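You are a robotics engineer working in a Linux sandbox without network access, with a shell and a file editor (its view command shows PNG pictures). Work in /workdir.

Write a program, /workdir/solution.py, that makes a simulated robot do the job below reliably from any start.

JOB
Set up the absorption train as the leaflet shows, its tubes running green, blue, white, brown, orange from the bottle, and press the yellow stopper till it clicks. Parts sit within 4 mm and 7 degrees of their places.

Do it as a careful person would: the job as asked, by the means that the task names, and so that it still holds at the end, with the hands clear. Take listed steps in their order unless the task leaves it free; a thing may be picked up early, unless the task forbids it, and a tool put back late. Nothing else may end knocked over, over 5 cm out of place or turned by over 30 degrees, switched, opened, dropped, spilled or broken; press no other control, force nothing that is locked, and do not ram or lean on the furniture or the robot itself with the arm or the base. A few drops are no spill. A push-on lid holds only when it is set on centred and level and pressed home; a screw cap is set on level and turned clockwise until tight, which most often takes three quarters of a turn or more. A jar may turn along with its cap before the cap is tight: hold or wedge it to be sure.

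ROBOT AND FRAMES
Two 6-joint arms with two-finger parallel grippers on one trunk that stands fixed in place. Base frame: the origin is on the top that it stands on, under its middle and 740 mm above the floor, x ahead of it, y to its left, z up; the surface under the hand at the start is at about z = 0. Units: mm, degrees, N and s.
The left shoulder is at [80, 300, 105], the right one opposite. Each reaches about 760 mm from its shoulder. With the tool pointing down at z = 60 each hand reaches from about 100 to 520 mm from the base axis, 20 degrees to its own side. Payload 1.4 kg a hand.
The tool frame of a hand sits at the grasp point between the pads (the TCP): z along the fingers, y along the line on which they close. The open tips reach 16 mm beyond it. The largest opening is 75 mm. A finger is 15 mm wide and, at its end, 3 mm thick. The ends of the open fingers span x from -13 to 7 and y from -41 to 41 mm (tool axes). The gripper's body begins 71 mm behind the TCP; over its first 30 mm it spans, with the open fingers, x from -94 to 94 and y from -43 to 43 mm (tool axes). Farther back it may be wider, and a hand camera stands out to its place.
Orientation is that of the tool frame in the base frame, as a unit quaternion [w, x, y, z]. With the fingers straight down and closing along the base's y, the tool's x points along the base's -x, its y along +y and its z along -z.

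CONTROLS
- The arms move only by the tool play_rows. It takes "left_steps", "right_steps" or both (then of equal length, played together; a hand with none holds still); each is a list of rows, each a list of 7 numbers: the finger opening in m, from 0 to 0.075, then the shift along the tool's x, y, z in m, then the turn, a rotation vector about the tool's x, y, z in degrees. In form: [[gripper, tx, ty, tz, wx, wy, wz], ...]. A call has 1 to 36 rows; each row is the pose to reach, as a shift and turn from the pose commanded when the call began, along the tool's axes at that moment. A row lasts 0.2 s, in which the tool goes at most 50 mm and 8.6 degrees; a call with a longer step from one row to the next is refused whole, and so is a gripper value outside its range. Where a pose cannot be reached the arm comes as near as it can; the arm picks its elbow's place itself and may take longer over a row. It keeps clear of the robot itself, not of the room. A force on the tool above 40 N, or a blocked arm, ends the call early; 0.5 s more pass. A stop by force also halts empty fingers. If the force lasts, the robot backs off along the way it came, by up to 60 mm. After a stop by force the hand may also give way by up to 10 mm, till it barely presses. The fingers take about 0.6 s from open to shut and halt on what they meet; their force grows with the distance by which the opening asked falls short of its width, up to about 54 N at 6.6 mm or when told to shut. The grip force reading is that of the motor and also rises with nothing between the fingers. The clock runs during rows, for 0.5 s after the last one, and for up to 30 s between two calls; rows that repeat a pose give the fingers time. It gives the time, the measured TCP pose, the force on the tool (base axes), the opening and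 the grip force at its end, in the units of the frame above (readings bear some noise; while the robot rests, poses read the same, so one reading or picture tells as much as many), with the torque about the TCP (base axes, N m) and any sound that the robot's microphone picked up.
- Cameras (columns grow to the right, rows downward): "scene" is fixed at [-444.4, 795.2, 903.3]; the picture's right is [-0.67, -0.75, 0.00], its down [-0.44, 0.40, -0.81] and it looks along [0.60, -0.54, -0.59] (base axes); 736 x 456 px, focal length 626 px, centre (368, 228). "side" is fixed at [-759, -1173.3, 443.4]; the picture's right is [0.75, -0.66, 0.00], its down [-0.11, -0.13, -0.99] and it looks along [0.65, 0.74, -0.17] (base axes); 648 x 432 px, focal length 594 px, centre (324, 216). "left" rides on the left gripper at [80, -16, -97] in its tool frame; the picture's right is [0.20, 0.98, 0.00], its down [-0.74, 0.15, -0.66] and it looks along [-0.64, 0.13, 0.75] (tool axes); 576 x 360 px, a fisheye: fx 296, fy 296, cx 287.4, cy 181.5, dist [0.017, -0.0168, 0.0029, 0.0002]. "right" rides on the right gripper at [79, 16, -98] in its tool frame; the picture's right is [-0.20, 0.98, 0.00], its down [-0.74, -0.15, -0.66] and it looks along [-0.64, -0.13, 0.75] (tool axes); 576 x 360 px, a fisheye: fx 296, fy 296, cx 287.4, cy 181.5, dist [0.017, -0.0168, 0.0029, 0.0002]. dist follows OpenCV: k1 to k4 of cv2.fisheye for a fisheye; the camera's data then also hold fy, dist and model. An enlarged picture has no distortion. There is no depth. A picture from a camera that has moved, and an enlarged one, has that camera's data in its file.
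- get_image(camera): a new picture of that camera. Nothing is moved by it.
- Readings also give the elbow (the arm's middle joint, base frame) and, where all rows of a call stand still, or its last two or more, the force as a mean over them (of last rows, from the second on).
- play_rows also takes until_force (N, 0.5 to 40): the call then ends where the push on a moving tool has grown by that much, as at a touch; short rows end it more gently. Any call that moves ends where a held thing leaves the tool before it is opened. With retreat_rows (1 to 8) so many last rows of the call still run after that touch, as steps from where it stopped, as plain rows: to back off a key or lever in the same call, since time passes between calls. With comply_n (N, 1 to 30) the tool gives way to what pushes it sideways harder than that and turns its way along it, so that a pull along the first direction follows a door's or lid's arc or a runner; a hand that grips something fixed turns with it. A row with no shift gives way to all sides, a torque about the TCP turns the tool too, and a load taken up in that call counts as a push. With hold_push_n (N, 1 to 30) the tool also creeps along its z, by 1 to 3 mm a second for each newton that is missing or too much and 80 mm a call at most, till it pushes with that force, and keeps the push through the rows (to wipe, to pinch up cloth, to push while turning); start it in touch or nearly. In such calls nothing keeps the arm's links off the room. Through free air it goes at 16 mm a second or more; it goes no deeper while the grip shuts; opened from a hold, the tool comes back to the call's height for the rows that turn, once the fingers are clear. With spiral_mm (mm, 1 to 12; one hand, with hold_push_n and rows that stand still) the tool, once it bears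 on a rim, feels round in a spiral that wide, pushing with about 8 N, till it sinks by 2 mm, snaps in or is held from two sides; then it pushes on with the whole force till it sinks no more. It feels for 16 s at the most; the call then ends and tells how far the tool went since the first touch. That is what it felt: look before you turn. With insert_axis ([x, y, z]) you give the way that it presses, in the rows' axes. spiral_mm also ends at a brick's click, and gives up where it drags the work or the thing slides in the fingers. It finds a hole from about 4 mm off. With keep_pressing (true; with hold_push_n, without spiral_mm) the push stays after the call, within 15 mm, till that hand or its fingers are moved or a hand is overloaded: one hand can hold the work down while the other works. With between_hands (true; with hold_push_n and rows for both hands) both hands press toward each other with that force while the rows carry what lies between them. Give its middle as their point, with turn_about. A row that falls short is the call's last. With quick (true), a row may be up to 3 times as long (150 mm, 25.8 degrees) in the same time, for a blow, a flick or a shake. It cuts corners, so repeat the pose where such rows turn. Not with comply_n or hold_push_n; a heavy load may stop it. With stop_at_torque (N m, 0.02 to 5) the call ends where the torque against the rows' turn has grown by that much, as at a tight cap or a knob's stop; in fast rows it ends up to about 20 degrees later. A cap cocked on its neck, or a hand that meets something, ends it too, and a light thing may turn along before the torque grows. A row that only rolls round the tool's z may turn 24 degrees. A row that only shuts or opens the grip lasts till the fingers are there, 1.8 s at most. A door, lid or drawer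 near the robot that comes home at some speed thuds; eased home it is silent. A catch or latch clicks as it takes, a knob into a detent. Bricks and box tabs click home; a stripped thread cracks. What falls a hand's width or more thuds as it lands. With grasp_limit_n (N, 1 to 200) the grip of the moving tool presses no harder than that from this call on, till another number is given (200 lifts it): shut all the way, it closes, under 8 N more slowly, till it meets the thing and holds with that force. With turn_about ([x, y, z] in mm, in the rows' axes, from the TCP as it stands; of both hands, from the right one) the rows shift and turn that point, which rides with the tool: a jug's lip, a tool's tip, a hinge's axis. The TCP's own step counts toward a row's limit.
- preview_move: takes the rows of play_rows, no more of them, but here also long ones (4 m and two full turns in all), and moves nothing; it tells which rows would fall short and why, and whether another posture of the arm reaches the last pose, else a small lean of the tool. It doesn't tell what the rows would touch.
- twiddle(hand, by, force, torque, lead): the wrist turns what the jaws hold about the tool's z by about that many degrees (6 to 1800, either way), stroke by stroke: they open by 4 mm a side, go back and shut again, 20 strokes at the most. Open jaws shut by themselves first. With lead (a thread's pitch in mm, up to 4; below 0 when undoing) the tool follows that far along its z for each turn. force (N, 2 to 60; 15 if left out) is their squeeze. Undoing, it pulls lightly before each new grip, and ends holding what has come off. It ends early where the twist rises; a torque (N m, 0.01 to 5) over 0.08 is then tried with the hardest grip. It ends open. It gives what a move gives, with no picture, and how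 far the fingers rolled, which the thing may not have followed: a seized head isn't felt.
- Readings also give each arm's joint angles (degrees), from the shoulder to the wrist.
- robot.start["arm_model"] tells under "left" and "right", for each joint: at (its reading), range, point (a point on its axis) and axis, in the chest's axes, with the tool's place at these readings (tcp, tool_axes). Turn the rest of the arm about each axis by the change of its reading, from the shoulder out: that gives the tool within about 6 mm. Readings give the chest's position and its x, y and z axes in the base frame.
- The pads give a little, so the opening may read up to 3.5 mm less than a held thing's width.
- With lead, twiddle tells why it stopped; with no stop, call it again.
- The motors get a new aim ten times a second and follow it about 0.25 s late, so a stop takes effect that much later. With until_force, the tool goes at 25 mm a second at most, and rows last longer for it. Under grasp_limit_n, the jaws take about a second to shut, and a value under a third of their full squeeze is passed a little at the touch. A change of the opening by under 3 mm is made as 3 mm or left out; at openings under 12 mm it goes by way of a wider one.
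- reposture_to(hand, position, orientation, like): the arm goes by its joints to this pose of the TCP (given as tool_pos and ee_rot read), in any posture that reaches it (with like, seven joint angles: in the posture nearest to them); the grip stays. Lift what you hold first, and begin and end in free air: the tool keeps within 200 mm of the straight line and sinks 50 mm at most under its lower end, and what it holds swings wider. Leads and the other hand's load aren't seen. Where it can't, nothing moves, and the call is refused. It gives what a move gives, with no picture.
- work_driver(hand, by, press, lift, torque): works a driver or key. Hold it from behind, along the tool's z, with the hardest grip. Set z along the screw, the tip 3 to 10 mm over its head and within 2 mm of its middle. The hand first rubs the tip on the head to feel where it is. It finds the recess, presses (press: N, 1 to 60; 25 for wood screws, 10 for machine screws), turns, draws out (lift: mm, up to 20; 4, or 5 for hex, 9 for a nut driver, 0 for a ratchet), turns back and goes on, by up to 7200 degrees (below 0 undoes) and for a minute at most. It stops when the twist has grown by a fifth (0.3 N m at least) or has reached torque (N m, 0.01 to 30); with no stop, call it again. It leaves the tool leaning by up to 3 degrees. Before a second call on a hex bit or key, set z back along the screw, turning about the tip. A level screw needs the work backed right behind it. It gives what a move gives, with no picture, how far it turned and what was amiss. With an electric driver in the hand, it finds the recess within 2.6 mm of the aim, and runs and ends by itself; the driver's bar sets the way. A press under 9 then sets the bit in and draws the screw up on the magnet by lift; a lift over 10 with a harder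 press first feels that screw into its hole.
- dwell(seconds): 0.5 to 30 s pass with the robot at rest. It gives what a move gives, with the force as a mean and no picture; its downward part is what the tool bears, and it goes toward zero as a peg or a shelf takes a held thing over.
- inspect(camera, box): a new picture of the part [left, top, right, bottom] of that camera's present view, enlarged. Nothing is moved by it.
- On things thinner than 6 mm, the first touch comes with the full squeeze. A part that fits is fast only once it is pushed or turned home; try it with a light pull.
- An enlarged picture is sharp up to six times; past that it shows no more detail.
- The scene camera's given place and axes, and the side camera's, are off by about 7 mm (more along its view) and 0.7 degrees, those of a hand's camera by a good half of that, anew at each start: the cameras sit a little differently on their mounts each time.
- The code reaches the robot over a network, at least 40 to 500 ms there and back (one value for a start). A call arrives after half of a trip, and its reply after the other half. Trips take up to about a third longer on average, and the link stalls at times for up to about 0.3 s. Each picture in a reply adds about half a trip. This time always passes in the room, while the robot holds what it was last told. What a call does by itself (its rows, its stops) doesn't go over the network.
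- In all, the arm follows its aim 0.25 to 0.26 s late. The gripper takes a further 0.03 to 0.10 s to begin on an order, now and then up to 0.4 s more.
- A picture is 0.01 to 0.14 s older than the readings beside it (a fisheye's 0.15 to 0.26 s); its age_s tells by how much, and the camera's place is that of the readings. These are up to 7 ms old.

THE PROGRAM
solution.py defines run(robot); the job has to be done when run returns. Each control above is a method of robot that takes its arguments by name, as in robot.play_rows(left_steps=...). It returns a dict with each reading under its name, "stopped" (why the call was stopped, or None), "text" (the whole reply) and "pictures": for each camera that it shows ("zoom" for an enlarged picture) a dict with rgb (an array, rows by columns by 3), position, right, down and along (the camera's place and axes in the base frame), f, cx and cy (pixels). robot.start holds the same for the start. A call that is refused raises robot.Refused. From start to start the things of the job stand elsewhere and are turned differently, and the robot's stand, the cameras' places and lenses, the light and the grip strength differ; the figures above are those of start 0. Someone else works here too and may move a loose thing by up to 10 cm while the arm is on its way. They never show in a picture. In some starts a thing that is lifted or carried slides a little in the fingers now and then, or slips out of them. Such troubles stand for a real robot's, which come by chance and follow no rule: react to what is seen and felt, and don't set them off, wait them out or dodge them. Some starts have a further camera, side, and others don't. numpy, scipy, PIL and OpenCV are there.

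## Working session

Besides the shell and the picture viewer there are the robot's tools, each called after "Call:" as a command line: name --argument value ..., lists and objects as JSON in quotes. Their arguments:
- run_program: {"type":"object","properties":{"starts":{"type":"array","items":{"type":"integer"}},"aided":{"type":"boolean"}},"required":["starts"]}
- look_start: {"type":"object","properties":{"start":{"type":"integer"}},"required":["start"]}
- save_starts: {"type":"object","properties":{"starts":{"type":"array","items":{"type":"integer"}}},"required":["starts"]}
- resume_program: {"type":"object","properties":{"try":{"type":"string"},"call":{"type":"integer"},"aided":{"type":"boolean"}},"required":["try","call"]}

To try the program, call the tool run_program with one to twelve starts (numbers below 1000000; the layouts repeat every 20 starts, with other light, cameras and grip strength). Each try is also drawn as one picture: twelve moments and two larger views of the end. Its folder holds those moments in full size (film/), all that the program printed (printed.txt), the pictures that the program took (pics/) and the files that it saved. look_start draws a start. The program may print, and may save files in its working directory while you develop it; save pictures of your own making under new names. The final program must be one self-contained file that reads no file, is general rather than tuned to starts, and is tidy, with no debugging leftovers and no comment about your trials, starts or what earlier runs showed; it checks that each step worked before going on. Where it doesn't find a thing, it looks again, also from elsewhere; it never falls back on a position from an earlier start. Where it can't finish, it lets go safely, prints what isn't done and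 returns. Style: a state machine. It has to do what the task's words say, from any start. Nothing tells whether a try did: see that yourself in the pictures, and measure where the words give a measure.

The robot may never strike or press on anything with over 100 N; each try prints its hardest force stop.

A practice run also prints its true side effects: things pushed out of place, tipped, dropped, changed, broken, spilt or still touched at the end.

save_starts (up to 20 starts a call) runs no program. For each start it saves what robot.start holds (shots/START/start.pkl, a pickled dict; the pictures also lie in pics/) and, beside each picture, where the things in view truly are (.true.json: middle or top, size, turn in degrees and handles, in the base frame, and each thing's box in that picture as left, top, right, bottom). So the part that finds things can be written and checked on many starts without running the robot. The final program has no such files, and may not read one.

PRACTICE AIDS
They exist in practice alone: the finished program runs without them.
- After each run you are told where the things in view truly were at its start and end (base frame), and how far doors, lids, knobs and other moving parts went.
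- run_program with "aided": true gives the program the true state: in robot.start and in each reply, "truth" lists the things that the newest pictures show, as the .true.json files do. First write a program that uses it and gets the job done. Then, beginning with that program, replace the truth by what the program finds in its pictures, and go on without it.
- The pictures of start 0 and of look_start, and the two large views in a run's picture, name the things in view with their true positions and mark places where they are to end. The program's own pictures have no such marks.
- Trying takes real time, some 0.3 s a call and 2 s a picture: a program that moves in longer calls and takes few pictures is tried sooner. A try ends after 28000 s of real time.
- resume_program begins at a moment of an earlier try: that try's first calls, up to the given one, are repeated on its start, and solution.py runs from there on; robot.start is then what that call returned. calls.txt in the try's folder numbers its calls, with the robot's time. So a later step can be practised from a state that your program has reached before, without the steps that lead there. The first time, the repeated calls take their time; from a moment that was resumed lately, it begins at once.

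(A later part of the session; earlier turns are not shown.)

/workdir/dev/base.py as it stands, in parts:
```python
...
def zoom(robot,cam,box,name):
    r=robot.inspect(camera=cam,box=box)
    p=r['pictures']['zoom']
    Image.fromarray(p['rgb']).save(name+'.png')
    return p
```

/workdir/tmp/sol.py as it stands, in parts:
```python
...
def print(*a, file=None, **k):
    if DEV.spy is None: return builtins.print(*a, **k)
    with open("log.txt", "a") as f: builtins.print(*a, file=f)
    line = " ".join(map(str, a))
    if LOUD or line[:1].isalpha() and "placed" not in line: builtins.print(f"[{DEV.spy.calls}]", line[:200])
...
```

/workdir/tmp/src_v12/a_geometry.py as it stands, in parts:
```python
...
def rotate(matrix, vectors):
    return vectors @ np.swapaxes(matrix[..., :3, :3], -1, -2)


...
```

```bash
cd /workdir && cat > tmp/chk.py <<'E'
import numpy as np,sys
np.set_printoptions(linewidth=200,precision=1,suppress=True)
names="bottle green blue white brown orange b0 b1 b2 b3 b4 guard funnel stopper".split()
nom=[((i-2.5)*50,0,77 if i==0 else 76) for i in range(6)]+[((i-2)*50,19 if i%2 else -19,150.3) for i in range(5)]+[(125,19,169),(-125,19,177),(-125,19,233)]
for line in open(sys.argv[1]):
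    s,t=line.split(':')
    a=np.array([[float(v) for v in r.split()] for r in t.split(';')]); r=a[0]; p=a[1:]
    d=p[5,:2]-p[0,:2]; yaw=np.clip(np.arctan2(d[1],d[0]),np.radians(r[3]-.5),np.radians(r[3]+.5))
    R=np.array([[np.cos(yaw),-np.sin(yaw)],[np.sin(yaw),np.cos(yaw)]])
    E=np.c_[(p[:,:2]-r[:2])@R,p[:,2]]-np.array(nom); e=np.linalg.norm(E,axis=1)
    y=(p[:,3]-np.degrees(yaw)+90)%180-90; k=np.abs(y[:11]).argmax()
    print(s,'worst mm %.1f (%s)'%(e.max(),names[e.argmax()]),'| guard',E[11],'| worst yaw of vessels, bridges %.1f'%abs(y[k]),'| yaw guard, funnel, stopper',y[11:])
E
cat > tmp/r064.txt <<'E'
170:313 59 41 -86;303 184 77 -85;307 133 76 -85;311 83 76 -86;315 34 76 -86;319 -16 76 -86;323 -66 76 -86;286 157 150 -85;328 110 150 94;294 57 150 -86;335 11 150 -85;302 -41 151 -84;344 -62 169 -85;323 185 177 -83;323 185 233 96
171:256 162 41 -86;247 286 77 -86;250 237 76 -86;254 187 76 -86;258 137 76 -86;262 87 76 -86;266 38 76 -86;229 259 150 -88;269 213 151 -86;235 161 150 -85;278 113 150 -85;245 61 150 -84;285 39 169 -87;267 287 177 -88;267 287 233 97
173:316 47 41 -88;312 172 77 -87;314 122 76 -88;315 72 76 -88;317 22 76 -88;319 -28 76 -88;321 -78 76 -88;293 146 150 -88;332 98 151 91;295 46 150 -88;336 -2 151 -86;301 -53 150 -87;341 -75 169 -82;331 173 177 -93;331 173 233 88
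174:315 74 41 -92;320 198 77 -92;318 149 76 -92;316 99 76 -92;315 49 76 -92;313 -1 76 -92;312 -51 76 -92;300 175 150 -93;337 124 150 88;297 75 151 -92;334 24 150 -92;294 -25 151 -90;333 -50 169 -89;339 198 177 -91;339 198 233 84
175:312 63 41 -84;300 188 77 -84;304 138 76 -85;310 88 76 -84;314 38 76 -85;319 -11 76 -84;324 -61 76 -84;283 162 150 -84;326 115 150 96;293 61 150 -84;336 15 150 -85;303 -38 150 -83;344 -58 169 -87;319 190 177 -87;319 190 233 96
176:301 172 41 -92;306 297 77 -92;304 247 76 -92;302 197 76 -91;300 147 76 -92;299 98 76 -92;297 48 76 -92;286 274 150 -92;321 222 150 -92;283 173 150 -90;320 123 150 -93;280 74 151 -91;318 48 169 -88;325 297 177 -96;325 297 233 86
177:264 3 41 -86;255 128 77 -86;258 79 76 -86;263 29 76 -86;266 -21 76 -86;270 -71 76 -86;274 -121 76 -86;238 102 150 -86;279 55 150 95;246 3 150 -85;288 -45 150 94;254 -97 151 -85;295 -118 169 -83;274 130 177 -84;274 130 233 93
178:301 57 41 -90;301 182 77 -90;301 132 76 -90;301 82 76 -90;301 32 76 -90;301 -18 76 -90;301 -68 76 -90;282 157 151 -89;321 107 150 -90;283 58 151 -90;322 7 150 -90;283 -42 151 -89;322 -66 169 -89;320 182 177 -88;320 182 233 92
179:297 73 41 -89;294 198 77 -89;295 148 76 -89;296 98 76 -88;297 49 76 -89;299 -1 76 -89;300 -51 76 -89;276 173 150 -88;315 124 150 -89;278 73 150 -89;317 24 150 -88;281 -26 151 -88;320 -49 169 -88;314 199 177 -86;314 199 233 93
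180:319 65 41 -92;324 190 77 -92;322 140 76 -92;320 90 76 -92;317 40 76 -92;315 -10 76 -92;314 -60 76 -92;304 166 150 -93;339 115 150 88;299 66 150 -92;336 14 150 -93;295 -34 150 -92;332 -60 169 -89;344 189 177 -94;344 189 233 87
183:269 64 41 -93;275 189 77 -93;273 139 76 -93;270 89 76 -93;267 39 76 -93;264 -11 76 -93;263 -61 76 -93;255 165 150 -92;290 113 150 87;249 65 150 -93;285 13 150 87;244 -34 150 -91;282 -61 169 -85;294 188 177 -93;294 188 233 89
187:268 158 41 -96;281 282 77 -96;276 233 76 -96;270 183 76 -96;265 133 76 -96;260 84 76 -96;255 34 76 -96;259 259 150 -98;291 206 151 -96;247 161 150 -96;280 107 151 -97;238 62 150 -93;275 33 169 -95;301 280 177 -98;301 280 233 84
E
python3 tmp/chk.py tmp/r064.txt; cat runs/064_*/printed.txt
```

```text
170 worst mm 3.1 (guard) | guard [-1.9  2.4  0. ] | worst yaw of vessels, bridges 1.5 | yaw guard, funnel, stopper [0.5 2.5 1.5]
171 worst mm 2.3 (b1) | guard [-0.1  0.5  0. ] | worst yaw of vessels, bridges 2.4 | yaw guard, funnel, stopper [-1.4 -2.4  2.6]
173 worst mm 2.7 (guard) | guard [-2.2  1.6  0. ] | worst yaw of vessels, bridges 1.9 | yaw guard, funnel, stopper [ 5.9 -5.1 -4.1]
174 worst mm 3.4 (guard) | guard [-1.6  3.   0. ] | worst yaw of vessels, bridges 1.8 | yaw guard, funnel, stopper [ 2.8  0.8 -4.2]
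175 worst mm 1.9 (guard) | guard [-1.5  1.2  0. ] | worst yaw of vessels, bridges 1.5 | yaw guard, funnel, stopper [-2.5 -2.5  0.5]
176 worst mm 3.0 (guard) | guard [-1.7  2.5  0. ] | worst yaw of vessels, bridges 2.1 | yaw guard, funnel, stopper [ 4.1 -3.9 -1.9]
177 worst mm 3.4 (guard) | guard [-2.   2.7  0. ] | worst yaw of vessels, bridges 0.6 | yaw guard, funnel, stopper [ 2.6  1.6 -1.4]
178 worst mm 2.8 (guard) | guard [-2.  2.  0.] | worst yaw of vessels, bridges 1.0 | yaw guard, funnel, stopper [1. 2. 2.]
179 worst mm 2.7 (guard) | guard [-2.5  1.1  0. ] | worst yaw of vessels, bridges 0.6 | yaw guard, funnel, stopper [0.6 2.6 1.6]
180 worst mm 1.3 (b1) | guard [-0.6 -1.   0. ] | worst yaw of vessels, bridges 0.7 | yaw guard, funnel, stopper [ 3.3 -1.7 -0.7]
183 worst mm 1.6 (b4) | guard [-0.8 -0.   0. ] | worst yaw of vessels, bridges 1.7 | yaw guard, funnel, stopper [ 7.7 -0.3  1.7]
187 worst mm 2.4 (b2) | guard [-1.4  1.   0. ] | worst yaw of vessels, bridges 3.0 | yaw guard, funnel, stopper [ 1. -2. -0.]
insert: the orange tube doesn't go home
lift: the bottle isn't in the hand
```

```bash
cd /workdir && grep -n -E "inspect|get_image" runs/064_start187/calls.txt | sed -n 1,24p | tr '\n' ';'; ls runs/064_start187/pics | grep png | sed -n 1,32p | tr '\n' ' '; python3 - <<'E'
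import glob
from PIL import Image, ImageDraw
f=[p for p in sorted(glob.glob('/workdir/runs/064_start187/pics/*zoom.png'))][:10]
W=Image.new('RGB',(5*300,2*300))
for k,p in enumerate(f):
    im=Image.open(p).convert('RGB').rotate(180).resize((300,300)); ImageDraw.Draw(im).text((3,3),p.split('/')[-1],fill=(255,255,0)); W.paste(im,(k%5*300,k//5*300))
W.save('/workdir/tmp/a.png')
E
```

```text
5:5 9.7 s get_image;8:8 15.3 s get_image;11:11 18.7 s get_image;14:14 22.6 s get_image;17:17 26.0 s get_image;20:20 31.1 s get_image;23:23 37.0 s get_image;26:26 40.6 s get_image;31:31 50.1 s get_image;34:34 54.6 s get_image;37:37 59.6 s get_image;40:40 63.4 s get_image;45:45 74.1 s inspect;51:51 80.2 s inspect;59:59 92.3 s get_image;62:62 95.7 s get_image;65:65 98.6 s get_image;68:68 103.8 s inspect;73:73 109.3 s inspect;77:77 114.1 s inspect;80:80 120.6 s get_image;83:83 123.7 s get_image;86:86 126.9 s get_image;100:100 147.7 s get_image;000_left.png 000_right.png 000_scene.png 000_side.png 006_left.png 010_left.png 013_left.png 017_left.png 020_left.png 024_left.png 028_left.png 031_left.png 038_right.png 041_right.png 045_right.png 048_right.png 055_zoom.png 062_zoom.png 072_left.png 075_left.png 079_left.png 083_zoom.png 089_zoom.png 093_zoom.png 097_left.png 100_left.png 104_left.png 120_left.png 127_zoom.png 130_zoom.png 134_zoom.png 138_zoom.png 
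```

View /workdir/tmp/a.png

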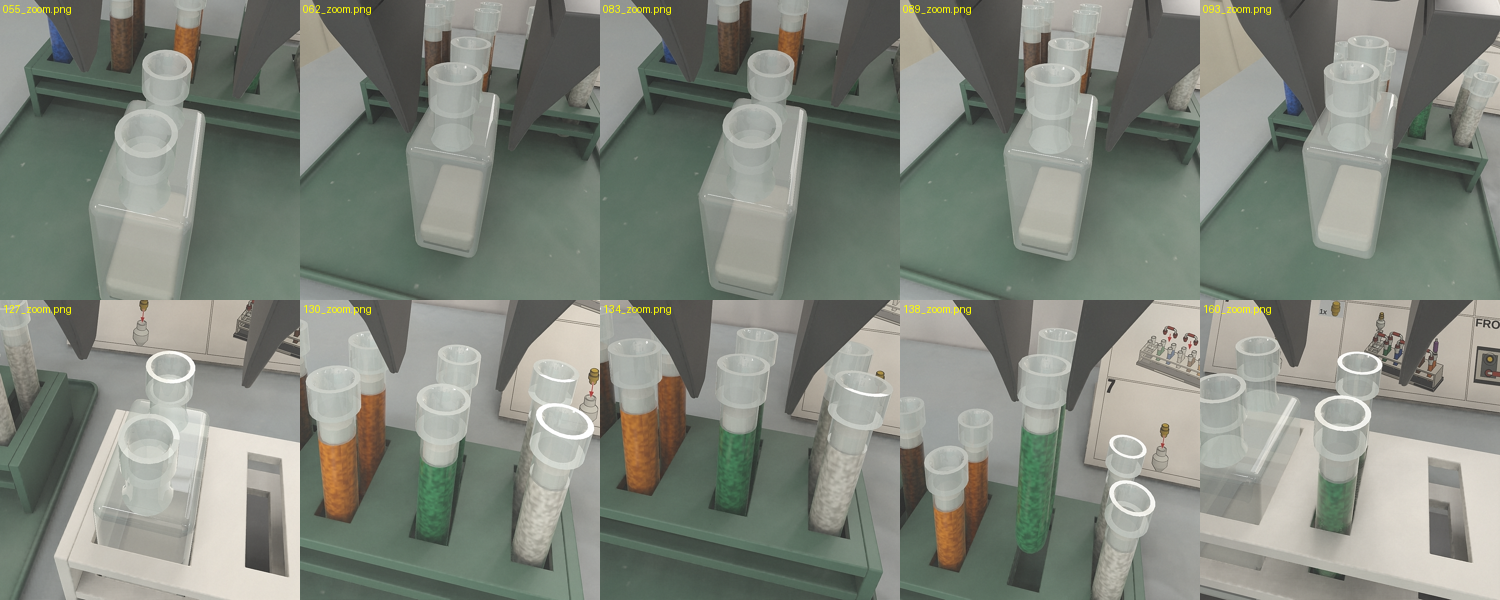

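View /workdir/runs/064_start175/film.png

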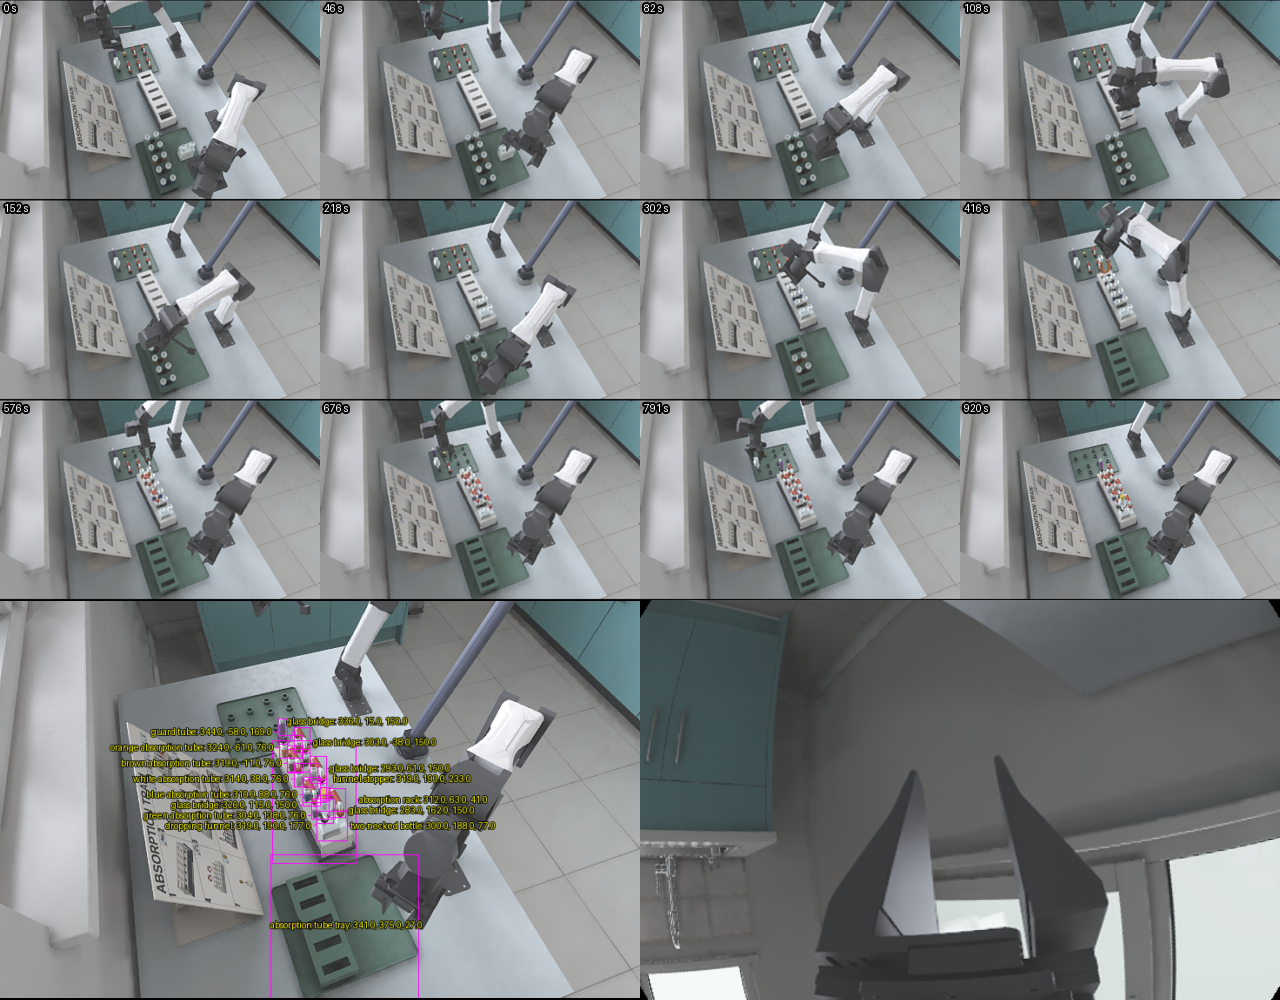

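```bash
cd /workdir && md5sum solution.py runs/064_start187/solution.py tmp/solution_clean_v12.py && tail -4 solution.py && grep -c -E "open\(|pickle|DEV|RESUME" solution.py
```

```text
4ed122b6cb43330669c584a815c98915  solution.py
4ed122b6cb43330669c584a815c98915  runs/064_start187/solution.py
4ed122b6cb43330669c584a815c98915  tmp/solution_clean_v12.py


def run(robot):
    Assembly(robot).run()
0
```

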